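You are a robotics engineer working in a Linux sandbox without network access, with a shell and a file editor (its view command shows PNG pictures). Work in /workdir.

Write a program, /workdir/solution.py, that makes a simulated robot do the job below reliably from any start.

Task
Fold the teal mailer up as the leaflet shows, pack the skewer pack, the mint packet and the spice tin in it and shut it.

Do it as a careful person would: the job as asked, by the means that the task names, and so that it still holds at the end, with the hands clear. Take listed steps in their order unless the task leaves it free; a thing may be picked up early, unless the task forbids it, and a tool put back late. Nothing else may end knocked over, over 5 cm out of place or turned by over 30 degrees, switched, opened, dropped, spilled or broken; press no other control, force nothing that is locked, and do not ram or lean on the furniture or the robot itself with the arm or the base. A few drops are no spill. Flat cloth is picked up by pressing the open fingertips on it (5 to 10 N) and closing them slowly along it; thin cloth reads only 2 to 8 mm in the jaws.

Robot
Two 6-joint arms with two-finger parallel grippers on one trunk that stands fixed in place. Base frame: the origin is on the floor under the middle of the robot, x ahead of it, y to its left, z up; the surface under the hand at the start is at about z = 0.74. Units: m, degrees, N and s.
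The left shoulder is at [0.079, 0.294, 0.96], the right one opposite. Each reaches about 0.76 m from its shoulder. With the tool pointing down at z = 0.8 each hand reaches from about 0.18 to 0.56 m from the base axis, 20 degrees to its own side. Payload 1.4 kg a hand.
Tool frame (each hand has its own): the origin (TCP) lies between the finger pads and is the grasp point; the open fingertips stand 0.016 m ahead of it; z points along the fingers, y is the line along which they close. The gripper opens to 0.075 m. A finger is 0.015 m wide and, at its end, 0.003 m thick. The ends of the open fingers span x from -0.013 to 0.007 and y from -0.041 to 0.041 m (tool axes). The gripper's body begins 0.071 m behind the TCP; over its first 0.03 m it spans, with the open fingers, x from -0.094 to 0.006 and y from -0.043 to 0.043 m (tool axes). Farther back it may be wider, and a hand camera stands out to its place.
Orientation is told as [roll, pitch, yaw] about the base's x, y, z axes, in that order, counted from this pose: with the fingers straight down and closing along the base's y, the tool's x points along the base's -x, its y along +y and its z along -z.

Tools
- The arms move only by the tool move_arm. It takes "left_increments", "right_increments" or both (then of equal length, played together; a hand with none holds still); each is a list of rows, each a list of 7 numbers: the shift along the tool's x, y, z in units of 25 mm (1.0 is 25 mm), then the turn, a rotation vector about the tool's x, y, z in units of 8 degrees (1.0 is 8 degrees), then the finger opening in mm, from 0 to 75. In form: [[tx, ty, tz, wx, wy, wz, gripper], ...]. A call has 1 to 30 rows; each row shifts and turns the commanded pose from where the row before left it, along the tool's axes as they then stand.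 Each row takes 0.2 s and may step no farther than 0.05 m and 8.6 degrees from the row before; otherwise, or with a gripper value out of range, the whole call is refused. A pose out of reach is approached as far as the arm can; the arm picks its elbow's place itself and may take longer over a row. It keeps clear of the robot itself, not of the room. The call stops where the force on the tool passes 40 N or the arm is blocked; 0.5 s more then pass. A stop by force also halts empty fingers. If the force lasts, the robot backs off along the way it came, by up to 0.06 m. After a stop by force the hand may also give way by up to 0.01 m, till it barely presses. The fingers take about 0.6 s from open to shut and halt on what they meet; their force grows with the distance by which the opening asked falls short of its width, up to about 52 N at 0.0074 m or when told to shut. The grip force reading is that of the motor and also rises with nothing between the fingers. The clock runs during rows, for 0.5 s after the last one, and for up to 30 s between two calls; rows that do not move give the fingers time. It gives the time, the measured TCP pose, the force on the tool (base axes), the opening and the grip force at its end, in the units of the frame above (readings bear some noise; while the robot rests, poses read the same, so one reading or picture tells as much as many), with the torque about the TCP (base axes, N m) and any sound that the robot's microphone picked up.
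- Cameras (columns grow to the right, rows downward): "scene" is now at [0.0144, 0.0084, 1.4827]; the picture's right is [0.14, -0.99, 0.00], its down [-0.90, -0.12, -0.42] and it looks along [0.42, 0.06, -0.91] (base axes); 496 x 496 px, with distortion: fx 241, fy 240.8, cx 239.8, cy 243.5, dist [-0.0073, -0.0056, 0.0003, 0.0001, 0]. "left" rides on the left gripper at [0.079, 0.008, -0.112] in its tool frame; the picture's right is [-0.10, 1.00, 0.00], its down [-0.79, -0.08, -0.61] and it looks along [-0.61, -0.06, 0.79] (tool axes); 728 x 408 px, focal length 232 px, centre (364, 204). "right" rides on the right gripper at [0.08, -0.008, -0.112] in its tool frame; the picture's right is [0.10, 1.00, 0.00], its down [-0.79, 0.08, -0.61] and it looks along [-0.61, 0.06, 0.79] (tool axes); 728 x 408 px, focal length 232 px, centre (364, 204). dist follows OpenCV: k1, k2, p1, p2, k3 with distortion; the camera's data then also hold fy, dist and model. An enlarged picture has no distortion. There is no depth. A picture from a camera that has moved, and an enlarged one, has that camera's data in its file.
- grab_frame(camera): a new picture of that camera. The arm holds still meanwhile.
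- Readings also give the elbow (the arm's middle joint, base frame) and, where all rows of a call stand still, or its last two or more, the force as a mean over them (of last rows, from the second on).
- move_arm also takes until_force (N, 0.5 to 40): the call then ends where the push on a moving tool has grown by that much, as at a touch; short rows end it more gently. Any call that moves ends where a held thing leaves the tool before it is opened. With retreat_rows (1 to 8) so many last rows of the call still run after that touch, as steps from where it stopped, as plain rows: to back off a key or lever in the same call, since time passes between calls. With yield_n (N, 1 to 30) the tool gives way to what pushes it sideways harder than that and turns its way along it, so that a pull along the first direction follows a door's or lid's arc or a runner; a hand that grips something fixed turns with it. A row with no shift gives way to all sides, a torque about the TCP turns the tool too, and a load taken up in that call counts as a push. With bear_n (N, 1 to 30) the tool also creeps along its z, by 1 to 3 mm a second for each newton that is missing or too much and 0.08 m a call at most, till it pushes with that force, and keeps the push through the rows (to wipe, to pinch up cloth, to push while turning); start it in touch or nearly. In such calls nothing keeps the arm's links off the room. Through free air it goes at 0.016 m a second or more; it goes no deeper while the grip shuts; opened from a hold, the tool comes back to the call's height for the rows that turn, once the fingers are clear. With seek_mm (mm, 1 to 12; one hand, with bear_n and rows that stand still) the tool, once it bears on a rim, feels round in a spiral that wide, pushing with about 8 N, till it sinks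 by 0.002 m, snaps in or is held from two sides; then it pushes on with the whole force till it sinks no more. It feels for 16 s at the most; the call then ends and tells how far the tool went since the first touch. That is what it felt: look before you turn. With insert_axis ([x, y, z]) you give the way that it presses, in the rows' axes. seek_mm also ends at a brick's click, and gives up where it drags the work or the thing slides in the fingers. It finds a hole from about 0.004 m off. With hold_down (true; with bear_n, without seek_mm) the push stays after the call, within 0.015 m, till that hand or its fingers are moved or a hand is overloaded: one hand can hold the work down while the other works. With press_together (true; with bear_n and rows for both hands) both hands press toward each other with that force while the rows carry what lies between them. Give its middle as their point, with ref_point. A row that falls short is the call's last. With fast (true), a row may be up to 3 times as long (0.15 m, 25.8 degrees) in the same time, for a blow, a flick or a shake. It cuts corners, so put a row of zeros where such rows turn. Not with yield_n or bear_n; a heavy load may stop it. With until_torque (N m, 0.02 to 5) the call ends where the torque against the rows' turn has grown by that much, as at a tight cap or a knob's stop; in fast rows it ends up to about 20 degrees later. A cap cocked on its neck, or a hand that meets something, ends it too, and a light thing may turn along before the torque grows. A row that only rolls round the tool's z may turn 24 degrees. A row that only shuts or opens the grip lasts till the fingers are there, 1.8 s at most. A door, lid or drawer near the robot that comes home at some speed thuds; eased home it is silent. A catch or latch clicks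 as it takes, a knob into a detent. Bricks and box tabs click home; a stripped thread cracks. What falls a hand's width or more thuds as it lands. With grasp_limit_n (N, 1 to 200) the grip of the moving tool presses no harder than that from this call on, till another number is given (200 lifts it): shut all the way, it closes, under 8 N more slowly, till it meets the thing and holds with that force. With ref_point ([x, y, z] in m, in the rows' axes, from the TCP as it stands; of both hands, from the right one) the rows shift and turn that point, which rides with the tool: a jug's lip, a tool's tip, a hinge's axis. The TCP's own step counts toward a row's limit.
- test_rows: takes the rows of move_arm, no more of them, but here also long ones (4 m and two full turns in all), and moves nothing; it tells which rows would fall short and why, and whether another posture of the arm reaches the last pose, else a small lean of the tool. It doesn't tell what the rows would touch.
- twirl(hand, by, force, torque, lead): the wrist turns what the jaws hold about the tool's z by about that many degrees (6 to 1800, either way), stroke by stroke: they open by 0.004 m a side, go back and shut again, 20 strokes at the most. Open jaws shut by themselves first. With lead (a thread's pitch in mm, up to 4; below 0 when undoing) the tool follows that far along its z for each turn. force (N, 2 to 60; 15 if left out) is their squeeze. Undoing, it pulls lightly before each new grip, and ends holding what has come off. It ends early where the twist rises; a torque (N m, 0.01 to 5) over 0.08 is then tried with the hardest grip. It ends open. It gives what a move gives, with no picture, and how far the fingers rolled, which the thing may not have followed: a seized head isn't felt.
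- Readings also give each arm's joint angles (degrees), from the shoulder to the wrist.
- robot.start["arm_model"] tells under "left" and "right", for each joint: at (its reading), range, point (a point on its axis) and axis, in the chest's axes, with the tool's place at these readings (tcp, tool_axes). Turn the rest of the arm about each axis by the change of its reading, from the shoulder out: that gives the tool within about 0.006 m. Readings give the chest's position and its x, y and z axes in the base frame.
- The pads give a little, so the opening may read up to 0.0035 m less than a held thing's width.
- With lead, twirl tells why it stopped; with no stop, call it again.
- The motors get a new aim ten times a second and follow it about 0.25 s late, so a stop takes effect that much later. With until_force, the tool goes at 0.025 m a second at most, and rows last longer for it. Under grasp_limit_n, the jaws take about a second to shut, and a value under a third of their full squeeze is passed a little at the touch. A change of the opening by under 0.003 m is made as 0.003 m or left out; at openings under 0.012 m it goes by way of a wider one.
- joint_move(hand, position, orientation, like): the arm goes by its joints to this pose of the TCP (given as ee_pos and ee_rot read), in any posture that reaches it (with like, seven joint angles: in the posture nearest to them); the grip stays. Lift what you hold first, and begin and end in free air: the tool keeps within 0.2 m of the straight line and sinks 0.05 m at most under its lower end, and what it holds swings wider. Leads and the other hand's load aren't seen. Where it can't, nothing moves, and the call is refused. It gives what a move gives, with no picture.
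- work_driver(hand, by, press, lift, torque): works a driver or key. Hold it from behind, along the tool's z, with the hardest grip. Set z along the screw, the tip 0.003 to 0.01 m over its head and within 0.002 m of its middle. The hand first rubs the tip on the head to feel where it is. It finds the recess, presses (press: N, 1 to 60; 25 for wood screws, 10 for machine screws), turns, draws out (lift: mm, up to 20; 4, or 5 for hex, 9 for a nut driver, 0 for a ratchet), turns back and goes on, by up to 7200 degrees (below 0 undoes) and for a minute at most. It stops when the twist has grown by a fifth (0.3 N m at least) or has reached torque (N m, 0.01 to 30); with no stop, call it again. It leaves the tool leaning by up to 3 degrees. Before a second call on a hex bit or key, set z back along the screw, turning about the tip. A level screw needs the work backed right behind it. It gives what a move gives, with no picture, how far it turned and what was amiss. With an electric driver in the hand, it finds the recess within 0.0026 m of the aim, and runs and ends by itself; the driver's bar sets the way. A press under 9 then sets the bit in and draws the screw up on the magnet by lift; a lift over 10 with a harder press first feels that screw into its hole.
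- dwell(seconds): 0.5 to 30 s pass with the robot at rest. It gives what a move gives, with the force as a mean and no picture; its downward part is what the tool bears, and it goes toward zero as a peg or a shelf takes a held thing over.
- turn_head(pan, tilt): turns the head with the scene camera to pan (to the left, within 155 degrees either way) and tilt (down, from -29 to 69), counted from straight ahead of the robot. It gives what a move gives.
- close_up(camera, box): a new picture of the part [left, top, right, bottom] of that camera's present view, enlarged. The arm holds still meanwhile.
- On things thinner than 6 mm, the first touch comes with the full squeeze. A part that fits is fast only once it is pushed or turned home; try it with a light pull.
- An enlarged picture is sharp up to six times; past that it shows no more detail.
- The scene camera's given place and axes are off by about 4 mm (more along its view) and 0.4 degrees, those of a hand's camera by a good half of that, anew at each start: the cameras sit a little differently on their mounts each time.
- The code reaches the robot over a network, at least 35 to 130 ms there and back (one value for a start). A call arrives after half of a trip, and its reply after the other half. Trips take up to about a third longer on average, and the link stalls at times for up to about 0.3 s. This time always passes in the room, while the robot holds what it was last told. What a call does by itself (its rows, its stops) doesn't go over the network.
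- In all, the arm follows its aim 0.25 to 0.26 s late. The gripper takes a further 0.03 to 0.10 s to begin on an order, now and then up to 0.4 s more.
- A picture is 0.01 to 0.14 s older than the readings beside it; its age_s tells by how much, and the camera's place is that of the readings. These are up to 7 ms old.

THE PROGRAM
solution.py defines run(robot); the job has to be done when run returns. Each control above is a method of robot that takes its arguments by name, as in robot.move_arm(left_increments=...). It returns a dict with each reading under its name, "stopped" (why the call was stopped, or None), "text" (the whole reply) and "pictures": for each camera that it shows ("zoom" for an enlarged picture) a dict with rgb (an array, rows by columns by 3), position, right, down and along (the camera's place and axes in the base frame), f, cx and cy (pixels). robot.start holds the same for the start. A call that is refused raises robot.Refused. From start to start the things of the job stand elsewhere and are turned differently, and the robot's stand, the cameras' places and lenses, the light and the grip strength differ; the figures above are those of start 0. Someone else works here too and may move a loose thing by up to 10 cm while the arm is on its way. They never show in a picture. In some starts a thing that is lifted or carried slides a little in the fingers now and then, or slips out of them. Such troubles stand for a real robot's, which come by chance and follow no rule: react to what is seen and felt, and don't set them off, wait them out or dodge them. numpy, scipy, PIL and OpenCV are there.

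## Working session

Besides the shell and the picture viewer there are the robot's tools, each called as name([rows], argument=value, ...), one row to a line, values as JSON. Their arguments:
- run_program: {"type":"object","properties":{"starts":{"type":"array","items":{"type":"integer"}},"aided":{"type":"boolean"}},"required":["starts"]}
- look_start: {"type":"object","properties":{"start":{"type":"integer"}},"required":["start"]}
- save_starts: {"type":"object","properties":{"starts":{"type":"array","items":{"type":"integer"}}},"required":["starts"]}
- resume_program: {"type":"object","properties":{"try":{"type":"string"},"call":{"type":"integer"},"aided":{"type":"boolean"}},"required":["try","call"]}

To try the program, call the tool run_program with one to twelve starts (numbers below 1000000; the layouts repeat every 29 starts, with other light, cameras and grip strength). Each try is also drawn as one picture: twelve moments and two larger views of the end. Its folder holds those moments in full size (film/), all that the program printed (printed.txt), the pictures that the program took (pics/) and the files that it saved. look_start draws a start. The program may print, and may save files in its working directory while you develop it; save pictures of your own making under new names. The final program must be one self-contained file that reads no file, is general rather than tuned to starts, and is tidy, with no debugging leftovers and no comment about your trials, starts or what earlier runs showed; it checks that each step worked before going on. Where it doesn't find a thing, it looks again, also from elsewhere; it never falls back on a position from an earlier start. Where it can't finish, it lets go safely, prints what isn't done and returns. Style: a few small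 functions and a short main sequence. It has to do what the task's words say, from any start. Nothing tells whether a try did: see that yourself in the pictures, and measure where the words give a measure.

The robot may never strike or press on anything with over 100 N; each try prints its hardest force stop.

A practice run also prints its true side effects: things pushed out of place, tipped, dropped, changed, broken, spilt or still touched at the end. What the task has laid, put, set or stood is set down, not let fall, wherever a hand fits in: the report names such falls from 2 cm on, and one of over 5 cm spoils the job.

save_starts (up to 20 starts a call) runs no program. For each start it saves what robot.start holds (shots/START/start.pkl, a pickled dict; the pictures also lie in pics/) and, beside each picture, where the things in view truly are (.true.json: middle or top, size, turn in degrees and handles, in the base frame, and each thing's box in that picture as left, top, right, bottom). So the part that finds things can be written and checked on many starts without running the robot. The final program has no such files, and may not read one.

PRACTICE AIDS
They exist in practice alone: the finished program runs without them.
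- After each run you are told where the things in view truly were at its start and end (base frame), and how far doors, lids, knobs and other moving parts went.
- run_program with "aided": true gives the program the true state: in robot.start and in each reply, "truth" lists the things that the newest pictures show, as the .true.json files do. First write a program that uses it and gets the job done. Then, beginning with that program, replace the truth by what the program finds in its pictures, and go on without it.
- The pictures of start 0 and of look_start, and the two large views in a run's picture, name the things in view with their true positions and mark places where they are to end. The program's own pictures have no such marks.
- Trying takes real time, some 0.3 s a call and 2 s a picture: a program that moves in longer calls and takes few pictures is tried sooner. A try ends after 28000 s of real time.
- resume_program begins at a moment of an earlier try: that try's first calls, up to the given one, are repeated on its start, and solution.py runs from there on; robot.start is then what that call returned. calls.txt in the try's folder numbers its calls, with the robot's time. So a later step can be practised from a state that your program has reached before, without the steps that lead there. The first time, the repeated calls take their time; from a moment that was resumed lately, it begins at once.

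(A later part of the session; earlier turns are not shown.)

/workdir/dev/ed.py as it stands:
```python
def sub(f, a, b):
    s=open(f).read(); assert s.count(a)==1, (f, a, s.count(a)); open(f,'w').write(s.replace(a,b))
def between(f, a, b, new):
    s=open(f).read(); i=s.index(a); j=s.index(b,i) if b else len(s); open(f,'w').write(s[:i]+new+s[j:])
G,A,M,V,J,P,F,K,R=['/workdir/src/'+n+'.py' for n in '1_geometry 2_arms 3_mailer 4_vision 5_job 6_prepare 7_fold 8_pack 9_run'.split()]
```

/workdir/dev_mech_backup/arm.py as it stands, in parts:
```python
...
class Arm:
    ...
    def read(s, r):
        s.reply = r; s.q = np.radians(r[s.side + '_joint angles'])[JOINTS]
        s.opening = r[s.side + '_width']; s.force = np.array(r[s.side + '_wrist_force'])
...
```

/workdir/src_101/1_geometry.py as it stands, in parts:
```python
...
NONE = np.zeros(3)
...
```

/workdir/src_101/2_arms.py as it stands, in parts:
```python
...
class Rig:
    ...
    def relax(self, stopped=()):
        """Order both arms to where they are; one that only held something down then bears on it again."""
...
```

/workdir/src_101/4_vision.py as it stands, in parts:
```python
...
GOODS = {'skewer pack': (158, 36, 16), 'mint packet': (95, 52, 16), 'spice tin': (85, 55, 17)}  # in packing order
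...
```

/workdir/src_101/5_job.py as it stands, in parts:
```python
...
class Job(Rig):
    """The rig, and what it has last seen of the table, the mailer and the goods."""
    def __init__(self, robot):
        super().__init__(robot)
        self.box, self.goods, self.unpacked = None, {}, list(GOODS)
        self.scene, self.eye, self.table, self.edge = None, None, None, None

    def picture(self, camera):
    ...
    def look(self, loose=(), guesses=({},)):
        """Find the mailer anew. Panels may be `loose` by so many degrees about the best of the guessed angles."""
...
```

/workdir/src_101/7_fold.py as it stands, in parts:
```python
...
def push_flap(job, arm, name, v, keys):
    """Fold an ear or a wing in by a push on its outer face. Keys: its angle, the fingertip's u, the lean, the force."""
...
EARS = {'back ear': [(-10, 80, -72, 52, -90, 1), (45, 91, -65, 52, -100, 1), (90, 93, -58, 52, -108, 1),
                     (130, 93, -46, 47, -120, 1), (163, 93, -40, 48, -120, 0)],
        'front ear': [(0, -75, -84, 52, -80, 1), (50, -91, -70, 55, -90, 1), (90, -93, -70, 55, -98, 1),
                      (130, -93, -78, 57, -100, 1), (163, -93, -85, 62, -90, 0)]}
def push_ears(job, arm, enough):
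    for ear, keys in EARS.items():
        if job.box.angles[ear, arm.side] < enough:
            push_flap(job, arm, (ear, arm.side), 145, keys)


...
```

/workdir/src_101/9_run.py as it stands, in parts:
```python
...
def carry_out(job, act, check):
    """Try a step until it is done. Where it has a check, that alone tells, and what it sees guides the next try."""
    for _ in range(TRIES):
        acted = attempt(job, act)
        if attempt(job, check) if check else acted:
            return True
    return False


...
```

```bash
cd /workdir && cat src/1_geometry.py src/2_arms.py; cat dev/back.py; cat c.sh; cat dev/hooks.py | head -80
```

```text
"""Folds the teal mailer, packs the three goods in it and shuts it.

Lengths are in mm, forces in N, angles in degrees (joints and rotation vectors in radians). Poses are 4 x 4 matrices
in the base frame. The mailer's own axes, from the middle of its base: u toward the lid, v to the left, h up.
"""
import re
from contextlib import suppress
from functools import partial
from itertools import product

import cv2
import numpy as np
from scipy.ndimage import binary_fill_holes
from scipy.optimize import least_squares
from scipy.spatial import cKDTree
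from scipy.spatial.transform import Rotation

TABLE = 740.0
UP = np.array([0.0, 0.0, 1.0])
NONE = np.zeros(3)
TIP = np.array([0.0, 0.0, 16.0])


class Trouble(Exception):
    """A move or a check has failed."""


def expect(condition, complaint):
    if not condition:
        raise Trouble(complaint)


# ---------------------------------------------------------------- geometry

def sin(degrees):
    return np.sin(np.radians(degrees))


def cos(degrees):
    return np.cos(np.radians(degrees))


def level(heading):
    return np.array([cos(heading), sin(heading), 0.0])


def bearing(vector):
    return np.degrees(np.arctan2(vector[1], vector[0]))


def wrapped(angle, period=360):
    return (angle + period / 2) % period - period / 2


def turning(vector):
    return cv2.Rodrigues(np.array(vector, float))[0]


def turn_of(axes):
    return Rotation.from_matrix(axes).as_rotvec()


def frame(origin, axes=np.eye(3)):
    pose = np.eye(4)
    pose[:3, :3], pose[:3, 3] = axes, origin
    return pose


def placed(origin, heading):
    return frame(origin, turning(np.radians(heading) * UP))


def hinged(point, vector):
    """The turn by a rotation vector about a point."""
    axes = turning(vector)
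    return frame(point - axes @ point, axes)


def nudge(six):
    return frame(six[:3], turning(six[3:]))


def carry(pose, points):
    return np.asarray(points, float) @ pose[:3, :3].T + pose[:3, 3]


def seen_from(pose, points):
    return (np.asarray(points, float) - pose[:3, 3]) @ pose[:3, :3]


def shifted(pose, by):
    return frame(pose[:3, 3] + by, pose[:3, :3])


def drawn_back(pose, by):
    return shifted(pose, -by * pose[:3, 2])


def step_between(a, b):
    """Shift and rotation vector from pose a to pose b, in a's axes."""
    return seen_from(a, b[:3, 3]), turn_of(a[:3, :3].T @ b[:3, :3])


def line(a, b, step, turn, least=1):
    """Poses from a (left out) to b, at most step and turn apart."""
    shift, vector = step_between(a, b)
    count = int(np.ceil(max(least, np.linalg.norm(shift) / step, np.degrees(np.linalg.norm(vector)) / turn)))
    return [a @ nudge(np.r_[shift, vector] * i / count) for i in range(1, count + 1)]


def tool(point, along, camera, tip=TIP):
    """The pose with the tool's point `tip` at `point`, the fingers along `along`, the camera's side toward `camera`."""
    z = np.array(along, float) / np.linalg.norm(along)
    x = np.array(camera, float) - z * (z @ camera)
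    x /= np.linalg.norm(x)
    axes = np.array([x, np.cross(z, x), z]).T
    return frame(point - axes @ tip, axes)


def finger(offset):
    """The tip of one finger, in the tool's axes, when the hand is open twice the offset."""
    return TIP + [0, offset, 0]


def leaning(heading, tilt, roll):
    """Finger and camera directions of a hand tilted toward `heading`; at no roll the camera trails."""
    ahead = level(heading)
    trailing = -cos(tilt) * ahead - sin(tilt) * UP
    return sin(tilt) * ahead - cos(tilt) * UP, cos(roll) * trailing + sin(roll) * level(heading + 90)


def sided(side, heading, tilt, roll):
    """A lean given for the left hand (side 1), mirrored for the right one (side -1)."""
    return side * heading, tilt, side * roll


# ---------------------------------------------------------------- arms

JOINTS = [0, 1, 3, 4, 5, 6]
FRICTION = np.radians([[0.32, 1.0, 0.65, 1.2, 0.9, 0.9], [-0.52, -1.2, -1.15, -1.0, -1.1, -1.2]])  # lag, either way
STIFFNESS = np.array([80e3, 80e3, 80e3, 10e3, 10e3, 10e3])  # N mm a radian
NEUTRAL = np.radians([0, 10, 90, 70, 90, 0])


class Arm:
    """One soft arm. It truly stands off its readings by `errors` (six joint angles and a shift). It is led by its
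    joints: the order runs ahead of the aim by the joints' friction and by the give that makes the wanted push.

    A route is a list of (joints, opening, push)."""

    def __init__(self, rig, name):
        self.rig, self.name, self.side = rig, name, 1 if name == 'left' else -1
        model, chest = rig.reply['arm_model'][name], 1000 * np.array(rig.reply['chest position'])
        self.zero, self.limits = np.radians(model['at'])[JOINTS], np.radians(model['range'])[JOINTS].T
        self.pivots = 1000 * np.array(model['point'])[JOINTS] + chest
        self.axes = np.array([axis / np.linalg.norm(axis) for axis in np.array(model['axis'])[JOINTS]])
        self.tool = frame(1000 * np.array(model['tcp']) + chest, turning(turn_of(np.array(model['tool_axes']).T)))
        self.errors, self.friction, self.width = np.zeros(9), FRICTION.copy(), self.opening
        self.mount, self.fetched = None, None  # the camera's pose on the hand; where the thing in the hand was taken
        self.reset(rig.reply)

    def reset(self, reply):
        axes = Rotation.from_euler('xyz', reply[self.name + '_ee_rot'], degrees=True).as_matrix() * [-1, 1, -1]
        self.order = frame(1000 * np.array(reply[self.name + '_ee_pos']), axes)
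        self.aim, self.sent, self.push = self.joints, self.joints, NONE
        self.drift, self.extra = np.zeros(6), np.zeros(6)

    @property
    def joints(self):
        return np.radians(self.rig.reply[self.name + '_joint angles'])[JOINTS]

    @property
    def opening(self):
        return 1000 * self.rig.reply[self.name + '_width']

    @property
    def pose(self):
        return self.truly(self.joints, self.errors)

    @property
    def goal(self):
        return self.truly(self.aim, self.errors)

    def bounds(self, margin):
        """The joints' ranges, which both the readings and the true angles have to keep."""
        return np.array([np.maximum(self.limits[0], self.limits[0] - self.errors[:6]) + np.radians(margin),
                         np.minimum(self.limits[1], self.limits[1] - self.errors[:6]) - np.radians(margin)])

    def off(self, joints):
        """How far the fingertips are from where these joints would put them."""
        return np.linalg.norm(carry(self.pose, TIP) - carry(self.truly(joints, self.errors), TIP))

    def truly(self, joints, errors):
        return shifted(self.forward(joints + errors[:6])[0], errors[6:])

    def forward(self, joints, point=NONE):
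        """The tool's pose, and the Jacobian of one of its points."""
        link, axes, pivots = np.eye(4), [], []
        for axis, pivot, angle in zip(self.axes, self.pivots, joints - self.zero):
            axes.append(link[:3, :3] @ axis)
            pivots.append(carry(link, pivot))
            link = link @ hinged(pivot, axis * angle)
        pose = link @ self.tool
        return pose, np.hstack([np.cross(axes, carry(pose, point) - pivots), axes]).T

    def solve(self, pose, joints, slack=25):
        """Joints that put the fingertips where `pose` has them, with the hand turned at most `slack` off it."""
        low, high = self.bounds(3)
        joints, weight = np.clip(joints, low, high), np.array([1, 1, 1, 10, 10, 10])
        for damping in np.r_[np.full(25, 0.1), np.geomspace(0.1, 3000, 35)]:
            now, jacobian = self.forward(joints + self.errors[:6], TIP)
            miss = np.r_[carry(pose, TIP) - carry(now, TIP) - self.errors[6:], turn_of(pose[:3, :3] @ now[:3, :3].T)]
            jacobian *= weight[:, None]
            for _ in range(2):
                step = np.linalg.solve(jacobian.T @ jacobian + damping * np.eye(6), jacobian.T @ (miss * weight))
                jacobian[:, ((joints <= low) & (step < 0)) | ((joints >= high) & (step > 0))] = 0
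            if np.abs(step).max() < 1e-4:
                break
            joints = np.clip(joints + step * min(1, 0.2 / np.abs(step).max()), low, high)
        expect(np.linalg.norm(miss[:3]) < 1 and np.linalg.norm(miss[3:]) < np.radians(slack), 'a pose is out of reach')
        return joints

    def take_aim(self, joints, width, push):
        """Take up a new aim; gives the pose to order for it."""
        self.drift = np.clip(self.drift + (joints - self.aim) / np.radians(0.05), -1, 1)
        self.aim, self.width, self.push = joints, width, push
        lead = np.where(self.drift > 0, self.friction[0], -self.friction[1]) * self.drift
        give = self.forward(joints)[1][:3].T @ push / STIFFNESS
        self.sent = np.clip(joints + lead + give + self.extra, *self.bounds(0.75))
        return self.forward(self.sent)[0]

    def route(self, *poses, width=None, push=NONE, step=40, turn=8):
        last, joints, route = self.goal, self.aim, []
        self.extra = np.zeros(6)
        for pose in poses:
            for between in line(last, pose, step, turn):
                joints = self.solve(between, joints)
                route.append((joints, self.width if width is None else width, push))
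            last = pose
        return route

    def swing(self, joints):
        """A route by the joints, for long ways through free air."""
        self.extra = np.zeros(6)
        count = int(np.abs(joints - self.aim).max() / 0.12) + 2
        return [(between, self.width, NONE) for between in np.linspace(self.aim, joints, count)[1:]]

    def stay(self, push=None, width=None, rows=1):
        """A route that only changes the push or the opening."""
        return [(self.aim, self.width if width is None else width, self.push if push is None else push)] * rows

    def play(self, route):
        self.rig.play({self: route})

    def go(self, *poses, **how):
        self.play(self.route(*poses, **how))

    def learn_friction(self, driven):
        """A joint that was driven one way has come to rest just its friction short of the order."""
        for j in np.flatnonzero(driven & (np.abs(self.drift) == 1)):
            way, lag = int(self.drift[j] < 0), self.sent[j] - self.joints[j]
            self.friction[way, j] = FRICTION[way, j] + np.clip(lag - FRICTION[way, j], -0.025, 0.025)

    def reach(self, *poses, step=25, **how):
        """Go, and work off what friction leaves of the way."""
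        before = self.joints
        self.go(*poses, step=step, turn=6, **how)
        for correction in range(7):
            short, moved, before = self.aim - self.joints, self.joints - before, self.joints
            self.learn_friction(np.maximum(moved * self.drift, short * self.drift) > 0.002)
            shift, vector = step_between(self.pose, self.goal)
            if np.linalg.norm(shift) < 1.2 + 0.3 * correction and np.linalg.norm(vector) < 0.014 + 0.003 * correction:
                break
            self.drift = np.where(np.abs(short) > 0.0015, np.sign(short), self.drift)
            self.play(self.stay())

    def lean_in(self, gain):
        self.extra = np.clip(self.extra + gain * (self.aim - self.joints), -0.1, 0.1)

    def insist(self, times=3, gain=0.9, rows=1):
        """Lean harder where a load keeps the hand from its aim."""
        for _ in range(times):
            self.lean_in(gain)
            self.play(self.stay(rows=rows))

    def press(self, pose, force, gap=14):
        """Come down gently on a pose, and bear on it."""
        self.reach(shifted(pose, gap * UP), step=20)
        joints = self.solve(pose, self.aim)
        self.play(self.route(pose, step=4) + [(joints, self.width, -n * UP) for n in (1, 2, 3, force)])

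    def ease(self):
        self.extra = np.zeros(6)
        self.play(self.stay(self.push / 2) + self.stay(NONE))

    def lift(self, height=100):
        self.ease()
        self.go(shifted(self.goal, height * UP))

    def pinch(self, what, push=NONE):
        self.play(self.stay(push, 0, rows=4))
        expect(1 < self.opening < 10, f'the fingers missed the {what}')

    def grip(self, width, limit=200):
        self.width = width
        self.rig.in_place('move_arm', grasp_limit_n=limit, **{self.name + '_increments': [[0] * 6 + [width]] * 3})

    def let_go(self, back=60, width=40):
        self.ease()
        self.play(self.stay(width=width, rows=2))
        self.go(drawn_back(self.goal, back), step=20)

    def follow(self, keys, aim, steps, burst=30, gain=0):
        """Move through key rows of numbers; aim(*row) gives (pose, opening, push) for any row between them."""
        route, joints, keys = [], self.aim, np.array(keys, float)
        for a, b in zip(keys, keys[1:]):
            for row in np.linspace(a, b, int((np.abs(b - a) / steps).max()) + 2)[1:]:
                pose, width, push = aim(*row)
                joints = self.solve(pose, joints)
                route.append((joints, width, push))
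        self.extra = np.zeros(6)
        for i in range(0, len(route), burst):
            self.play(route[i:i + burst])
            self.lean_in(gain)

    def glide(self, keys, aim):
        """Follow the keys in six rows from each to the next."""
        for pair in zip(keys, keys[1:]):
            self.follow(pair, aim, np.abs(np.subtract(*pair)) / 5.5 + 1e-3)


def increments(routes):
    """Each arm's rows for move_arm, and for each row the point of the routes that it leads to."""
    rows, source = {arm: [] for arm in routes}, []
    for i in range(max(map(len, routes.values()))):
        orders = {arm: arm.take_aim(*route[min(i, len(route) - 1)]) for arm, route in routes.items()}
        count = max(len(line(arm.order, order, 48, 8.4)) for arm, order in orders.items())
        source += [i] * count
        for arm, order in orders.items():
            for pose in line(arm.order, order, 48, 8.4, count):
                shift, vector = step_between(arm.order, pose)
                rows[arm].append(np.r_[shift / 25, np.degrees(vector) / 8, min(arm.width, 75)].tolist())
                arm.order = pose
    return rows, source


class Rig:
    """Both arms, and the robot's latest reply."""

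    def __init__(self, robot):
        self.robot, self.reply, self.clicks = robot, robot.start, 0
        self.left, self.right = self.arms = Arm(self, 'left'), Arm(self, 'right')

    def hands(self, side):
        """The hand of that side, and the other one."""
        return self.arms[::side]

    def call(self, control, **arguments):
        try:
            reply = getattr(self.robot, control)(**arguments)
        except self.robot.Refused as refusal:
            raise Trouble(f'{control} was refused: {refusal}') from refusal
        self.clicks += str(reply.get('heard')).count('click')
        return reply

    def move(self, control, **arguments):
        self.reply = self.call(control, **arguments)
        return self.reply

    def in_place(self, control, **arguments):
        if self.move(control, **arguments)['stopped']:
            self.relax()

    def wait(self, seconds):
        self.in_place('dwell', seconds=seconds)

    def play(self, routes, patience=3):
        """Play routes of one or both arms together. They go on after a stop that leaves them on their course."""
        def miss(i):
            return max(arm.off(route[min(i, len(route) - 1)][0]) for arm, route in routes.items())

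        rows, source = increments(routes)
        for first in range(0, len(source), 30):
            reply = self.move('move_arm', **{arm.name + '_increments': rows[arm][first:first + 30] for arm in rows})
            stop = reply['stopped'] or ', '.join(key for key in reply if 'reach' in key)
            if stop:
                self.relax(routes)
                row, played = re.search(r'row (\d+)', stop), source[first:first + 30]
                done = played[min(int(row[1]), len(played)) - 1] if row else min(played[::-1], key=miss)
                rest = {arm: route[done:] or route[-1:] for arm, route in routes.items()}
                jolted = re.search('force|reach', stop) and miss(done) < 25
                expect(patience and (jolted or 'left the tool' in stop), f'the arm stopped: {stop}')
                self.play(rest, patience - 1)
                return

    def relax(self, stopped=()):
        """Order both arms to where they are; one that only held something down then bears on it again."""
        holding = {arm: arm.stay() for arm in self.arms if arm not in stopped and arm.push.any()}
        for arm in self.arms:
            reply = self.reply
            with suppress(Trouble):
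                self.move('joint_move', hand=arm.name, position=reply[arm.name + '_ee_pos'],
                          orientation=reply[arm.name + '_ee_rot'], like=reply[arm.name + '_joint angles'])
            arm.reset(reply)
        if holding:
            self.play(holding)

"""python3 dev/back.py 'runs/100*' : course of the back wall's second phase"""
import sys,glob,re
for r in sorted(sum((glob.glob(a) for a in sys.argv[1:]),[])):
    try: L=open(r+'/log.txt',errors='ignore').read().split('\n')
    except FileNotFoundError: continue
    S={}; on=False; out=[]; x0=None; last=''
    for l in L:
        if '|' in l: S.update({k:int(v) for k,v in re.findall(r'(\w+)=(-?\d+)',l.split('|')[-1])})
        if 'STEP 4' in l: on=True
        if 'STEP 5' in l: break
        if not on: continue
        if 'look_again' in l and x0 is None: x0,w0=S['x'],S['yaw']; y0=S['y']; ph=0
        if x0 is None: continue
        m=re.search(r'L p\S+ e(\S+) w(\d+) F(\S+)',l)
        if m and 'follow' in l and ph==0: last=f"z{m[1].split(',')[2]} F{m[3].split(',')[2]}"
        if re.search(r'lift:\d+<fold_back',l): ph=1; out.append(last+' >')
        if ph==1 and ('follow' in l or 'lift:' in l): out.append(f"{S['x']-x0}/{S['yaw']-w0}/{S.get('back')}/{S.get('lid',0)}"+(f"w{m[2]}" if m and int(m[2])>3 else ''))
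        if 'insist' in l and ph==1: ph=2
        if 'insist' in l: top=f"top {S['back']}/{S.get('lid',0)}"
        if 'check_back' in l and 'LOOK' in l: print(r[5:],f'@{x0},{y0}',*out,top if ph==2 else '','rest',S['back']); out=[]; x0=None
#!/bin/bash
# [CK=runs/X/ck_N.pkl] [STOP=n] ./c.sh [extra.py] : build solution.py with the dev hooks
cd /workdir; cat src/*.py dev/hooks.py "$@" > solution.py
[ -n "$STOP" ] && echo "STOP = $STOP" >> solution.py
if [ -n "$CK" ]; then python3 - <<P
import pickle,os,zlib,base64
raw=open('$CK','rb').read(); open('solution.py','a').write(f"CK = '{base64.b64encode(zlib.compress(raw)).decode()}'\n")
t=pickle.loads(raw)['t']; d=os.path.dirname('$CK')
L=[l.split() for l in open(d+'/calls.txt')]; print('RESUME',os.path.basename(d),[(l[0],l[3][:9]) for l in L if l[0].isdigit() and abs(float(l[1])-t)<0.06])
P
fi
python3 -m py_compile solution.py


# ---------------------------------------------------------------- DEV HOOKS
import pickle, sys, zlib, base64, time
CK = ''
np.set_printoptions(precision=1, suppress=True, linewidth=200)
NAMES = {'front wall': 'front', 'back wall': 'back', 'lid': 'lid', 'tuck flap': 'tuck'}
for _w, _s in (('left', 1), ('right', -1)):
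    for _a, _b in (('front ear',) * 2, ('back ear',) * 2, ('outer wall', 'outer'), ('wall top', 'top'), ('inner wall', 'inner'), ('lid wing', 'wing')): NAMES[f'{_w} {_a}'] = (_b, _s)
def _short(n): return n if isinstance(n, str) else 'rl'[n[1] > 0] + ''.join(w[0] for w in n[0].split()).upper()
def log(*a):
    with open('log.txt', 'a') as f: print(*a, file=f)
SEEN = {}; TR = {}; JLOG = False
def _ints(v): return ','.join(str(round(a)) for a in v)
def _truth(r):
    T = {t['name'].replace('teal mailer ', ''): t for t in r.get('truth', [])}; now = {_short(n): T[k]['now'] for k, n in NAMES.items() if k in T}
    if 'teal mailer' in T: m = T['teal mailer']; now.update(x=m['centre'][0] * 1000, y=m['centre'][1] * 1000, yaw=wrapped(m['yaw'] + 90), base=m['tilt'])
    for k in GOODS:
        if k in T: now.update({k[:2] + c: 1000 * v for c, v in zip('xyz', T[k]['centre'])}); now[k[:2] + 'w'] = T[k]['yaw']; now[k[:2] + 't'] = T[k]['tilt']
    TR.update(now); new = {k: round(v) for k, v in now.items() if abs(SEEN.get(k, 0) - round(v)) > 1}; SEEN.update(new)
    return ' '.join(f'{k}={v}' for k, v in new.items())
def _where():
    f = sys._getframe(2); out = []
    while f and f.f_code.co_name != 'carry_out':
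        if f.f_code.co_name not in ('play', '_logplay', 'go', 'move', '<lambda>', '_carry', 'attempt', 'guess'): out.append(f'{f.f_code.co_name}:{f.f_lineno}')
        f = f.f_back
    return '<'.join(out[:2])
_move = Rig.move
def _logmove(g, control, **kw):
    r = _move(g, control, **kw); s = ''
    for a in g.arms:
        if a.name + '_increments' in kw and getattr(g, 'box', None):
            at = lambda P: g.box.local(carry(P, TIP))
            s += f" {a.name[0].upper()} p{_ints(at(a.pose))} e{_ints(at(a.pose) - at(a.goal))} w{a.opening:.0f} F{_ints(r[a.name + '_wrist_force'])}"
            if a.off(a.aim) > (12 if _where().startswith('reach') else 24) or JLOG: s += f" q{_ints(np.degrees(a.joints))} sent{_ints(np.degrees(a.sent))}"
    snd = f"SOUND {r['heard']}" if r.get('heard') else ''
    log(f"  {r['time_s']:.0f} {_where()}{s} | {_truth(r)} {snd} {'STOP ' + r['stopped'][:150] if r.get('stopped') else ''}".rstrip()); return r
Rig.move = _logmove
_call = Rig.call
def _logcall(g, control, **kw):
    r = _call(g, control, **kw); g.last = r; return r
Rig.call = _logcall
_jlook = Job.look
def _loglook(job, *a, **k):
    prior = (job.box.place, job.box.angles)
    try: return _jlook(job, *a, **k)
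    finally:
        t = _truth(job.last); b = job.box
        if 'truth' in job.last and any(prior[1].values()):
            p = job.last['pictures']['zoom']; pickle.dump(dict(pic={**p, 'rgb': cv2.imencode('.png', p['rgb'])[1]}, eye=job.eye, prior=prior, args=(a, k), true=dict(TR), got=(b.place, b.angles), where=_where()), open(f"look_{job.reply['time_s']:04.0f}.pkl", 'wb'))
        log(f"{job.reply['time_s']:.0f} LOOK {_where()} {b.place}" + (f" d{_ints(b.place - [TR['x'], TR['y'], TR['yaw']])} " if 'x' in TR else ' ') + ' '.join(f'{_short(n)}={v:.0f}' + (f'({TR[_short(n)]:.0f})' if abs(TR.get(_short(n), v) - v) > 2.5 else '') for n, v in b.angles.items() if abs(v) > 2.5 or abs(TR.get(_short(n), 0)) > 2.5), '|', t)
Job.look = _loglook
_jfind = Job.find
def _logfind(job, name):
    old = job.goods.get(name, np.zeros(3)); p = _jfind(job, name)
    if np.abs(old - p)[:2].max() > 3: log(f"{job.reply['time_s']:.0f} FOUND {name} {p}")
    return p
Job.find = _logfind
_expect = expect
def expect(c, what):
    if not c: log('TROUBLE', what, _where())
    _expect(c, what)
def save(job, name):
    sc = {k: getattr(job.scene, k) for k in ('camera', 'focal', 'centre', 'size')}
    pickle.dump(dict(i=job.index, t=job.reply['time_s'], start={k: v for k, v in job.first.items() if k not in ('pictures', 'truth')}, arms=[{k: v for k, v in a.__dict__.items() if k != 'rig'} for a in job.arms], scene=sc,
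        box=(job.box.place, job.box.angles), job={k: v for k, v in job.__dict__.items() if k not in ('robot', 'reply', 'left', 'right', 'arms', 'scene', 'box', 'first', 'last')}), open(f'ck_{name}.pkl', 'wb'))
_carry = carry_out; STOP = 99
def carry_out(job, step, check):
    i = [s[1] for s in STEPS].index(step)
    if i < FIRST: return True
    if i >= STOP: return False
    job.index = i
    if job.scene is not None: save(job, i)
    log(f"{job.reply['time_s']:.0f} STEP {i} {STEPS[i][0]}")
    ok = _carry(job, step, check)
    if i == 1: log('ERRORS', *[f'{np.degrees(a.errors[:6])} {a.errors[6:]}' for a in job.arms], 'edge', job.edge)
    return ok
_init = Job.__init__; FIRST = 0
def _resume(job, robot):
    global FIRST
```

```bash
cd /workdir && python3 dev/back.py 'runs/100*' 'runs/102*' 'runs/098*' | cut -c1-260; ls runs | tail -8; cat /tmp/x.py; sed -n 80,120p dev/hooks.py
```

```text
098_start16 @407,-12 z-8 F0 > -9/4/77/6 -16/7/77/6 -33/-3/104/8 -31/-3/125/-5 -27/-3/136/-3 -16/-6/140/8 top 145/3 rest 145
098_start18 @430,-13 z-9 F3 > -3/0/80/5 -18/0/80/5 -20/0/80/1 -20/0/80/-2 -20/-2/136/-2 -16/-5/139/9 top 143/5 rest 143
098_start19 @435,0 z-14 F0 > -9/3/79/5 -25/3/79/5 -25/3/79/3 -33/-2/118/3 -33/-4/134/-3 -33/-6/138/8 top 141/4 rest 141
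098_start20 @437,-9 z-10 F0 > -13/5/76/9 -19/5/76/6 -33/-2/101/10 -33/-4/119/1 -26/-4/136/-3 -17/-6/140/9 top 144/4 rest 144
098_start26 @436,4 z-13 F0 > -9/4/78/6 -18/4/78/4 -20/4/78/4 -31/-3/120/0 -31/-3/135/-4 -28/-6/139/9 top 143/4 rest 143
098_start5 @448,-22 z-10 F1 > -2/0/86/0 -21/0/92/4 -21/0/109/2 -26/-4/124/-3 -26/-4/136/-3 -23/-8/139/8 top 143/4 rest 86
098_start8 @413,-10 z-10 F-1 > -14/7/75/8 -20/7/75/8 -35/0/98/12 -39/-4/118/2 -31/-4/135/-3 -22/-6/139/9 top 144/4 rest 144
098_start9 @423,46 z-13 F-1 > -14/7/74/7 -22/7/84/9 -39/-2/97/12 -45/-6/113/8 -37/-6/135/-4 -29/-6/138/9 top 142/3 rest 84
100_start20 @444,-12 z-12 F1 > -9/4/79/6 -21/4/79/6 -32/-1/102/8 -34/-5/122/-2 -31/-5/136/-2 -23/-5/139/9 top 145/4 rest 85
100_start32 @451,-5 z-15 F0 > -12/5/78/6 -27/5/78/4 -33/1/102/6 -41/-4/117/2 -36/-4/135/-4 -27/-6/138/9 top 142/5 rest 84
100_start33 @407,75 z-14 F0 > -6/3/81/4 -18/6/78/6 -18/6/78/6 -34/-3/115/4 -29/-3/132/-1 -25/-3/138/8 top 140/4 rest 140
100_start36 @404,97 z-8 F0 > -6/2/82/3 -15/4/82/3 -18/2/82/0 -24/-1/119/0 -24/-1/135/-2 -22/-3/139/9 top 143/4 rest 143
100_start42 @427,-12 z-10 F-1 > -17/6/75/7 -27/8/75/7 -48/-1/94/14 -52/-6/113/6 -39/-6/134/-4 -21/-6/138/9 top 143/4 rest 143
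100_start43 @441,-2 z-14 F2 > -14/8/74/8 -23/8/74/8 -38/1/99/8 -44/-5/117/3 -33/-5/135/-4 -25/-5/139/9 top 143/3 rest 143
100_start44 @417,11 z-10 F0 > -19/5/75/8 -30/5/75/8 -45/-1/94/16 -48/-6/113/7 -38/-6/135/-3 -17/-6/138/10 top 143/4 rest 143
100_start55 @435,-4 z-11 F2 > 0/0/85/0 -19/5/76/5 -26/2/76/5 -32/-3/120/0 -28/-3/136/-4 -19/-5/139/9 top 145/3 rest 145
102_start125 @424,33 z-9 F1 > -10/4/77/7 -49/9/75/7w7 -58/2/83/23 -69/-4/92/27 -72/-6/98/36 -72/-6/89/66 top 100/54 rest 50
102_start125 @416,50 z4 F2 > -21/11/51/34 -53/16/51/52 -99/3/42/73 -108/0/42/87 -113/0/42/106 -111/0/42/131 top 42/127 rest 42
102_start125 @417,49  rest 44
101_start125
101_start126
101_start127
101_start128
102_start125
103_start125
104_start125
105_start125
_r0=Job.__init__
def _r1(job,robot):
    _r0(job,robot)
    for a in job.arms: a.push=NONE
    job.relax(); job.look({'front':10,'back':10})
Job.__init__=_r1
TRIES=1
def push_ears(job, arm, enough):
    push_flap(job, arm, ('back ear', arm.side), 145, EARS['back ear'])
    global FIRST
    ck = pickle.loads(zlib.decompress(base64.b64decode(CK))) if CK else None
    if not ck: _init(job, robot); job.first = robot.start; return
    class Old: start = ck['start']
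    _init(job, Old); job.robot, job.reply, job.first, FIRST = robot, robot.start, ck['start'], ck['i']; job.__dict__.update(ck['job']); job.box = Mailer(*ck['box'])
    job.scene = View.__new__(View); job.scene.__dict__.update(ck['scene'])
    for a, d in zip(job.arms, ck['arms']): a.__dict__.update(d)
Job.__init__ = _resume
```

```bash
cd /workdir && for r in 103 104 105; do echo == $r; cut -c1-200 runs/${r}_start125/log.txt | head -24; done; ls runs/102_start125/*.pkl | head -20
```

```text
== 103
  475 relax:402<_r1:1941 | lFE=92 lBE=92 lW=12 x=436 y=10 skx=338 sky=-407 skz=748 skw=-145 mix=493 miy=458 miz=748 miw=99 spx=381 spy=461 spz=748 spw=179
  476 relax:402<_r1:1941 |
476 LOOK _r1:1941<run:1844 [434.4   1.3   0.4] d-2,-9,-1 front=70 back=66 lFE=93 lBE=92 lW=11 rBE=-6 | 
476 STEP 7 fold the right ears
  477 stand_by:876<get_ready:1151 L p-42,215,139 e-2,0,-1 w0 F0,1,3 R p-38,-216,141 e2,-1,1 w0 F4,-1,1 |
  480 over_wall:1175<fold_ears:1341 L p-16,107,133 e-6,-3,-2 w0 F0,0,4 | front=70
  481 pin:1163<fold_ears:1342 L p-9,39,100 e-5,-2,-2 w0 F-6,4,0 | back=64
  483 reach:267<press:288 L p2,18,16 e-10,5,-3 w0 F-7,6,1 |
  484 reach:275<press:288 L p16,8,23 e4,-5,4 w0 F-6,6,3 |
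  484 reach:275<press:288 L p11,14,15 e-1,1,-4 w0 F0,-1,3 |
  485 reach:275<press:288 L p16,11,20 e4,-2,1 w0 F-1,0,-6 |
  486 reach:275<press:288 L p15,9,22 e3,-4,3 w0 F7,-5,-4 |
  487 reach:275<press:288 L p10,16,18 e-2,3,-1 w0 F7,-5,-3 |
  488 reach:275<press:288 L p10,12,19 e-2,-1,0 w0 F-7,6,1 |
  490 press:290<pin:1164 L p7,16,3 e-5,3,-2 w0 F0,1,23 |
490 LOOK look_again:1170<fold_ears:1343 [434.7   1.2   0.3] d-1,-9,-1 front=70 back=66 lFE=93 lBE=93 lW=10 rBE=-5(-1) | 
  492 push_flap:1314<push_ears:1334 R p111,-187,26 e0,-3,-6 w0 F-7,0,1 |
  493 reach:267<push_flap:1315 R p101,-138,10 e-2,1,1 w0 F1,-1,4 |
  494 reach:275<push_flap:1315 R p107,-140,9 e3,-1,1 w0 F0,0,4 |
  495 reach:275<push_flap:1315 R p104,-140,5 e0,-1,-4 w0 F-2,0,3 |
  495 reach:275<push_flap:1315 R p101,-138,6 e-3,1,-2 w0 F7,0,-4 |
  496 reach:275<push_flap:1315 R p103,-139,7 e0,0,-2 w0 F11,0,-5 |
  497 follow:323<push_flap:1316 R p83,-142,14 e-3,0,0 w0 F10,0,-5 | back=70 rBE=6
  498 follow:323<push_flap:1316 R p65,-146,20 e-5,-1,-1 w0 F9,0,-5 | back=77 rBE=18
== 104
  475 relax:402<_r1:1941 | lFE=92 lBE=92 lW=12 x=436 y=10 skx=338 sky=-407 skz=748 skw=-145 spx=381 spy=461 spz=748 spw=179
  476 relax:402<_r1:1941 |
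476 LOOK _r1:1941<run:1844 [434.4   1.3   0.4] d-2,-9,-1 front=70 back=66 lFE=93 lBE=92 lW=11 rBE=-6(-1) | 
476 STEP 7 fold the right ears
  477 stand_by:876<get_ready:1151 L p-42,215,138 e-2,0,-2 w0 F0,1,3 R p-39,-216,140 e1,-1,0 w0 F5,-1,0 |
  481 over_wall:1175<fold_ears:1341 L p-16,108,134 e-6,-2,-1 w0 F-1,0,4 | front=70
  482 pin:1163<fold_ears:1342 L p-9,39,100 e-5,-2,-3 w0 F-6,4,-1 | back=64
  483 reach:267<press:288 L p3,18,18 e-9,5,-1 w0 F-7,6,1 |
  484 reach:275<press:288 L p15,9,23 e3,-4,4 w0 F-6,6,3 |
  485 reach:275<press:288 L p9,15,16 e-3,2,-3 w0 F0,-1,3 |
  485 reach:275<press:288 L p12,14,15 e0,1,-4 w0 F-8,5,1 |
  486 reach:275<press:288 L p9,14,16 e-3,1,-3 w0 F2,-1,-5 |
  487 reach:275<press:288 L p12,14,20 e0,1,1 w0 F5,-5,-4 |
  490 press:290<pin:1164 L p9,14,4 e-3,1,-1 w0 F1,-1,20 |
490 LOOK look_again:1170<fold_ears:1343 [434.8   1.3   0.3] d-1,-9,-1 front=70 back=66 lFE=93 lBE=94 lW=10 rBE=-5(-1) | 
  491 push_flap:1314<push_ears:1945 R p111,-186,26 e0,-2,-6 w0 F-8,1,2 |
  492 reach:267<push_flap:1315 R p99,-139,8 e-4,0,-1 w0 F1,-1,3 |
  493 reach:275<push_flap:1315 R p102,-140,5 e-1,-1,-3 w0 F-10,1,5 |
  494 reach:275<push_flap:1315 R p106,-138,9 e3,1,1 w0 F-10,0,3 |
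  495 reach:275<push_flap:1315 R p105,-140,9 e2,-1,0 w0 F1,1,3 |
  496 follow:323<push_flap:1316 R p67,-146,15 e-3,0,-6 w0 F9,-1,-6 | back=75 rBE=16
  498 follow:323<push_flap:1316 R p39,-136,37 e-1,-3,-2 w0 F8,-2,-5 | rBE=49
  500 follow:323<push_flap:1316 R p25,-104,45 e-2,-3,1 w0 F7,-1,-5 | back=77 rBE=89
  502 follow:323<push_flap:1316 R p36,-72,39 e-2,-1,-2 w0 F-6,-3,5 | back=70 rBE=128
== 105
tip [  36.2 -135.4   34.1] q [  2.9  42.4 116.  -10.7  45.3  51.9] F [7.7, -2.3, -4.8] w 0.0 front=70 back=72 lFE=92 lBE=92 rBE=52 x=436 y=10 skx=338 sky=-407 skz=748 skw=-145 spx=381 spy=461 spz=748 


runs/102_start125/ck_1.pkl
runs/102_start125/ck_2.pkl
runs/102_start125/ck_3.pkl
runs/102_start125/ck_4.pkl
runs/102_start125/ck_5.pkl
runs/102_start125/ck_6.pkl
runs/102_start125/ck_x.pkl
runs/102_start125/look_0296.pkl
runs/102_start125/look_0313.pkl
runs/102_start125/look_0357.pkl
runs/102_start125/look_0390.pkl
runs/102_start125/look_0422.pkl
runs/102_start125/look_0439.pkl
runs/102_start125/look_0476.pkl
runs/102_start125/look_0509.pkl
runs/102_start125/look_0546.pkl
runs/102_start125/look_0562.pkl
runs/102_start125/look_0604.pkl
runs/102_start125/look_0608.pkl
runs/102_start125/look_0639.pkl
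```

```bash
cd /workdir && cat > /tmp/e.py <<'E'
exec(open('dev/ed.py').read())
sub(F,"""    for ear, keys in EARS.items():
        if job.box.angles[ear, arm.side] < enough:
            push_flap(job, arm, (ear, arm.side), 145, keys)
""","""    \"\"\"Push the ears in that need it; with each try nearer to the crease, lest the finger slip off their ends.\"\"\"
    for ear, keys in EARS.items():
        if job.box.angles[ear, arm.side] < enough:
            push_flap(job, arm, (ear, arm.side), 141 - 3 * job.tries, keys)
""")
sub(J,"""self.box, self.goods, self.unpacked = None, {}, list(GOODS)
""","""self.box, self.goods, self.unpacked = None, {}, list(GOODS)
        self.tries = 0  # the failed tries at the present step
""")
sub(R,"    for _ in range(TRIES):\n","    for job.tries in range(TRIES):\n")
E
python3 /tmp/e.py; cat > /tmp/x.py <<'E'
_r0=Job.__init__
def _r1(job,robot):
    _r0(job,robot)
    for a in job.arms: a.push=NONE
    job.relax(); job.look({'front':10,'back':10})
Job.__init__=_r1
TRIES=2
E
PLACE='[430,0,0]' STEPS='[6,7]' ./m.sh 0 2>&1 | tail -12; cat m.sh; CK=runs/102_start125/ck_x.pkl STOP=8 ./c.sh /tmp/x.py
```

```text
0 edge 204 at [430.   0.   0.]
The mailer is folded, packed and shut.
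push_flap arms 14 cam-body at 1317<push_ears:1336,1318<push_ears:1336
mock ok 134 s
#!/bin/bash
# [PLACE='[420,0,0]'] [ONLY=1] ./m.sh [start] : dry run of src on the mock
cd /workdir; cat src/*.py > /tmp/mock_solution.py; python3 dev/mock2.py "$@" 2>&1 | tail -${T:-40} | cut -c1-200
RESUME 102_start125 [('451', 'move_arm'), ('452', 'close_up')]
```

resume_program(try="101_start125", call=321, aided=true)

```text
start 125: the program ran to its end; ended at 550 s after 51 calls; force stops 0; side effects: none; picture: runs/106_start125/film.png
truly, at the start (base frame, m): teal mailer middle [0.476, 0.097, 0.741], turned -56.0 degrees; skewer pack middle [0.321, -0.259, 0.748], turned -145.0 degrees; teal mailer inside top [0.479, 0.099, 0.743], turned -56.0 degrees; mint packet middle [0.425, 0.354, 0.748], turned 98.0 degrees; spice tin middle [0.381, 0.456, 0.748], turned 173.0 degrees; teal mailer left inner wall middle [0.354, 0.275, 0.741], turned to 0.0 degrees (shut 90.0, open 0.0); teal mailer left wall top middle [0.376, 0.244, 0.741], turned to 0.0 degrees (shut 90.0, open 0.0); teal mailer left outer wall middle [0.398, 0.212, 0.741], turned to 0.0 degrees (shut 90.0, open 0.0); teal mailer left back ear middle [0.483, 0.256, 0.741], turned to 0.0 degrees (shut 90.0, open 0.0); teal mailer left front ear middle [0.325, 0.148, 0.741], turned to -0.0 degrees (shut 90.0, open 0.0); teal mailer front wall middle [0.396, 0.042, 0.741], turned to 0.0 degrees (shut 90.0, open 0.0); teal mailer left lid wing middle [0.569, 0.303, 0.741], turned to 0.0 degrees (shut 90.0, open 0.0); teal mailer right front ear middle [0.468, -0.063, 0.741], turned to 0.0 degrees (shut 90.0, open 0.0); teal mailer back wall middle [0.556, 0.151, 0.741], turned to 0.0 degrees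 (shut 90.0, open 0.0); teal mailer lid middle [0.635, 0.205, 0.741], turned to 0.0 degrees (shut 90.0, open 0.0); teal mailer right outer wall middle [0.554, -0.018, 0.741], turned to 0.0 degrees (shut 90.0, open 0.0)
truly, at the end (base frame, m): teal mailer middle [0.437, 0.01, 0.741], turned -90.0 degrees; skewer pack middle [0.338, -0.407, 0.748], turned -145.0 degrees; teal mailer inside top [0.441, 0.01, 0.743], turned -90.0 degrees; mint packet middle [0.493, 0.458, 0.748], turned 99.0 degrees; spice tin middle [0.381, 0.461, 0.748], turned 179.0 degrees; teal mailer left inner wall middle [0.435, 0.226, 0.742], turned to 0.2 degrees (shut 90.0, open 0.0); teal mailer right inner wall middle [0.438, -0.206, 0.742], turned to 0.0 degrees (shut 90.0, open 0.0); teal mailer left wall top middle [0.435, 0.188, 0.742], turned to 0.5 degrees (shut 90.0, open 0.0); teal mailer left front ear middle [0.388, 0.108, 0.783], turned to 92.5 degrees (shut 90.0, open 0.0); teal mailer right wall top middle [0.438, -0.168, 0.742], turned to -0.1 degrees (shut 90.0, open 0.0); teal mailer right front ear middle [0.389, -0.089, 0.783], turned to 93.6 degrees (shut 90.0, open 0.0); teal mailer left outer wall middle [0.435, 0.149, 0.742], turned to 0.1 degrees (shut 90.0, open 0.0); teal mailer right outer wall middle [0.438, -0.129, 0.742], turned to 0.0 degrees (shut 90.0, open 0.0); teal mailer left lid wing middle [0.544, 0.129, 0.864], turned to 12.0 degrees (shut 90.0, open 0.0); teal mailer right lid wing middle [0.551, -0.108, 0.862], turned to 0.1 degrees (shut 90.0, open 0.0); teal mailer left back ear middle [0.485, 0.109, 0.784], turned to 92.0 degrees (shut 90.0, open 0.0)
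truly, parts that move: teal mailer left inner wall turns from 90 (shut) to 0 (open) degrees: 0 at the start, 0 to 0.2 on the way, 0.2 at the end; teal mailer left wall top turns from 90 (shut) to 0 (open) degrees: 0 at the start, 0 to 0.5 on the way, 0.5 at the end; teal mailer left outer wall turns from 90 (shut) to 0 (open) degrees: 0 at the start, 0 to 0.1 on the way, 0.1 at the end; teal mailer left back ear turns from 90 (shut) to 0 (open) degrees: 0 at the start, 0 to 92.1 on the way, 92 at the end; teal mailer left front ear turns from 90 (shut) to 0 (open) degrees: -0 at the start, -0 to 92.5 on the way, 92.5 at the end; teal mailer front wall turns from 90 (shut) to 0 (open) degrees: 0 at the start, 0 to 84.1 on the way, 68.7 at the end; teal mailer left lid wing turns from 90 (shut) to 0 (open) degrees: 0 at the start, 0 to 12.1 on the way, 12 at the end; teal mailer right front ear turns from 90 (shut) to 0 (open) degrees: 0 at the start, -0.6 to 157.6 on the way, 93.6 at the end
Not done: square the walls up, lock the left wall, lock the right wall, pack the skewer pack, pack the mint packet, pack the spice tin, fold the tuck flap, fold the left wing, fold the right wing, shut the lid
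```

```bash
cd /workdir; grep -E 'follow|insist|LOOK|TROUB' runs/106_start125/log.txt | cut -c1-170
```

```text
476 LOOK _r1:1943<run:1846 [434.4   1.3   0.4] d-2,-9,-1 front=70 back=66 lFE=93 lBE=92 lW=11 rBE=-6(-1) | 
490 LOOK look_again:1171<fold_ears:1345 [434.8   1.2   0.3] d-1,-9,-1 front=70 back=66 lFE=93 lBE=94 lW=10 rBE=-5(-1) | 
  498 follow:323<push_flap:1317 R p66,-143,17 e-4,-2,-4 w0 F9,-1,-6 | back=80 rBE=17
  500 follow:323<push_flap:1317 R p42,-134,38 e-1,-3,0 w0 F7,-2,-5 | rBE=46
  502 follow:323<push_flap:1317 R p27,-104,42 e-3,-2,-1 w0 F6,-1,-5 | back=82 rBE=89
  504 follow:323<push_flap:1317 R p37,-77,36 e-3,-3,-4 w0 F-6,-4,4 | back=70 rBE=124
  505 follow:323<push_flap:1317 R p49,-66,27 e-6,-4,-9 w0 F-6,-4,5 | rBE=147
  506 insist:284<push_flap:1318 R p52,-65,29 e-3,-3,-7 w0 F-4,-4,2 | back=68 rBE=150
  506 insist:284<push_flap:1318 R p54,-62,32 e-1,0,-4 w0 F-4,-3,0 | rBE=152
  507 insist:284<push_flap:1318 R p55,-61,34 e0,0,-2 w0 F-2,-1,0 |
  516 follow:323<push_flap:1320 R p39,-138,37 e0,-1,-4 w0 F-7,1,4 | rBE=91
  523 follow:323<push_flap:1317 R p-58,-145,20 e5,-3,0 w0 F6,-1,-6 | front=80 rFE=20
  525 follow:323<push_flap:1317 R p-36,-126,38 e2,0,0 w0 F-2,-3,4 | front=84 rFE=51
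  527 follow:323<push_flap:1317 R p-28,-103,39 e1,-2,-3 w0 F-6,-3,3 | rFE=88
  528 follow:323<push_flap:1317 R p-38,-75,38 e-1,-1,-3 w0 F-5,-3,4 | front=71 rFE=131
  530 follow:323<push_flap:1317 R p-47,-65,35 e4,-2,-2 w0 F-5,-2,5 | front=69 rFE=151
  530 insist:284<push_flap:1318 R p-50,-63,35 e0,0,-2 w0 F-4,-1,3 | rFE=156
  532 insist:284<push_flap:1318 R p-51,-62,37 e0,1,1 w0 F-3,-1,2 |
  532 insist:284<push_flap:1318 R p-51,-62,37 e-1,1,0 w0 F-2,-1,3 | rFE=158
  541 follow:323<push_flap:1320 R p-32,-134,43 e5,0,2 w0 F6,1,-6 | rFE=94
550 LOOK check_ears:1352 [435.1   1.1   0.3] d-2,-9,0 front=69 back=68 lFE=93 lBE=93 lW=10 rFE=94 rBE=91 | 
```

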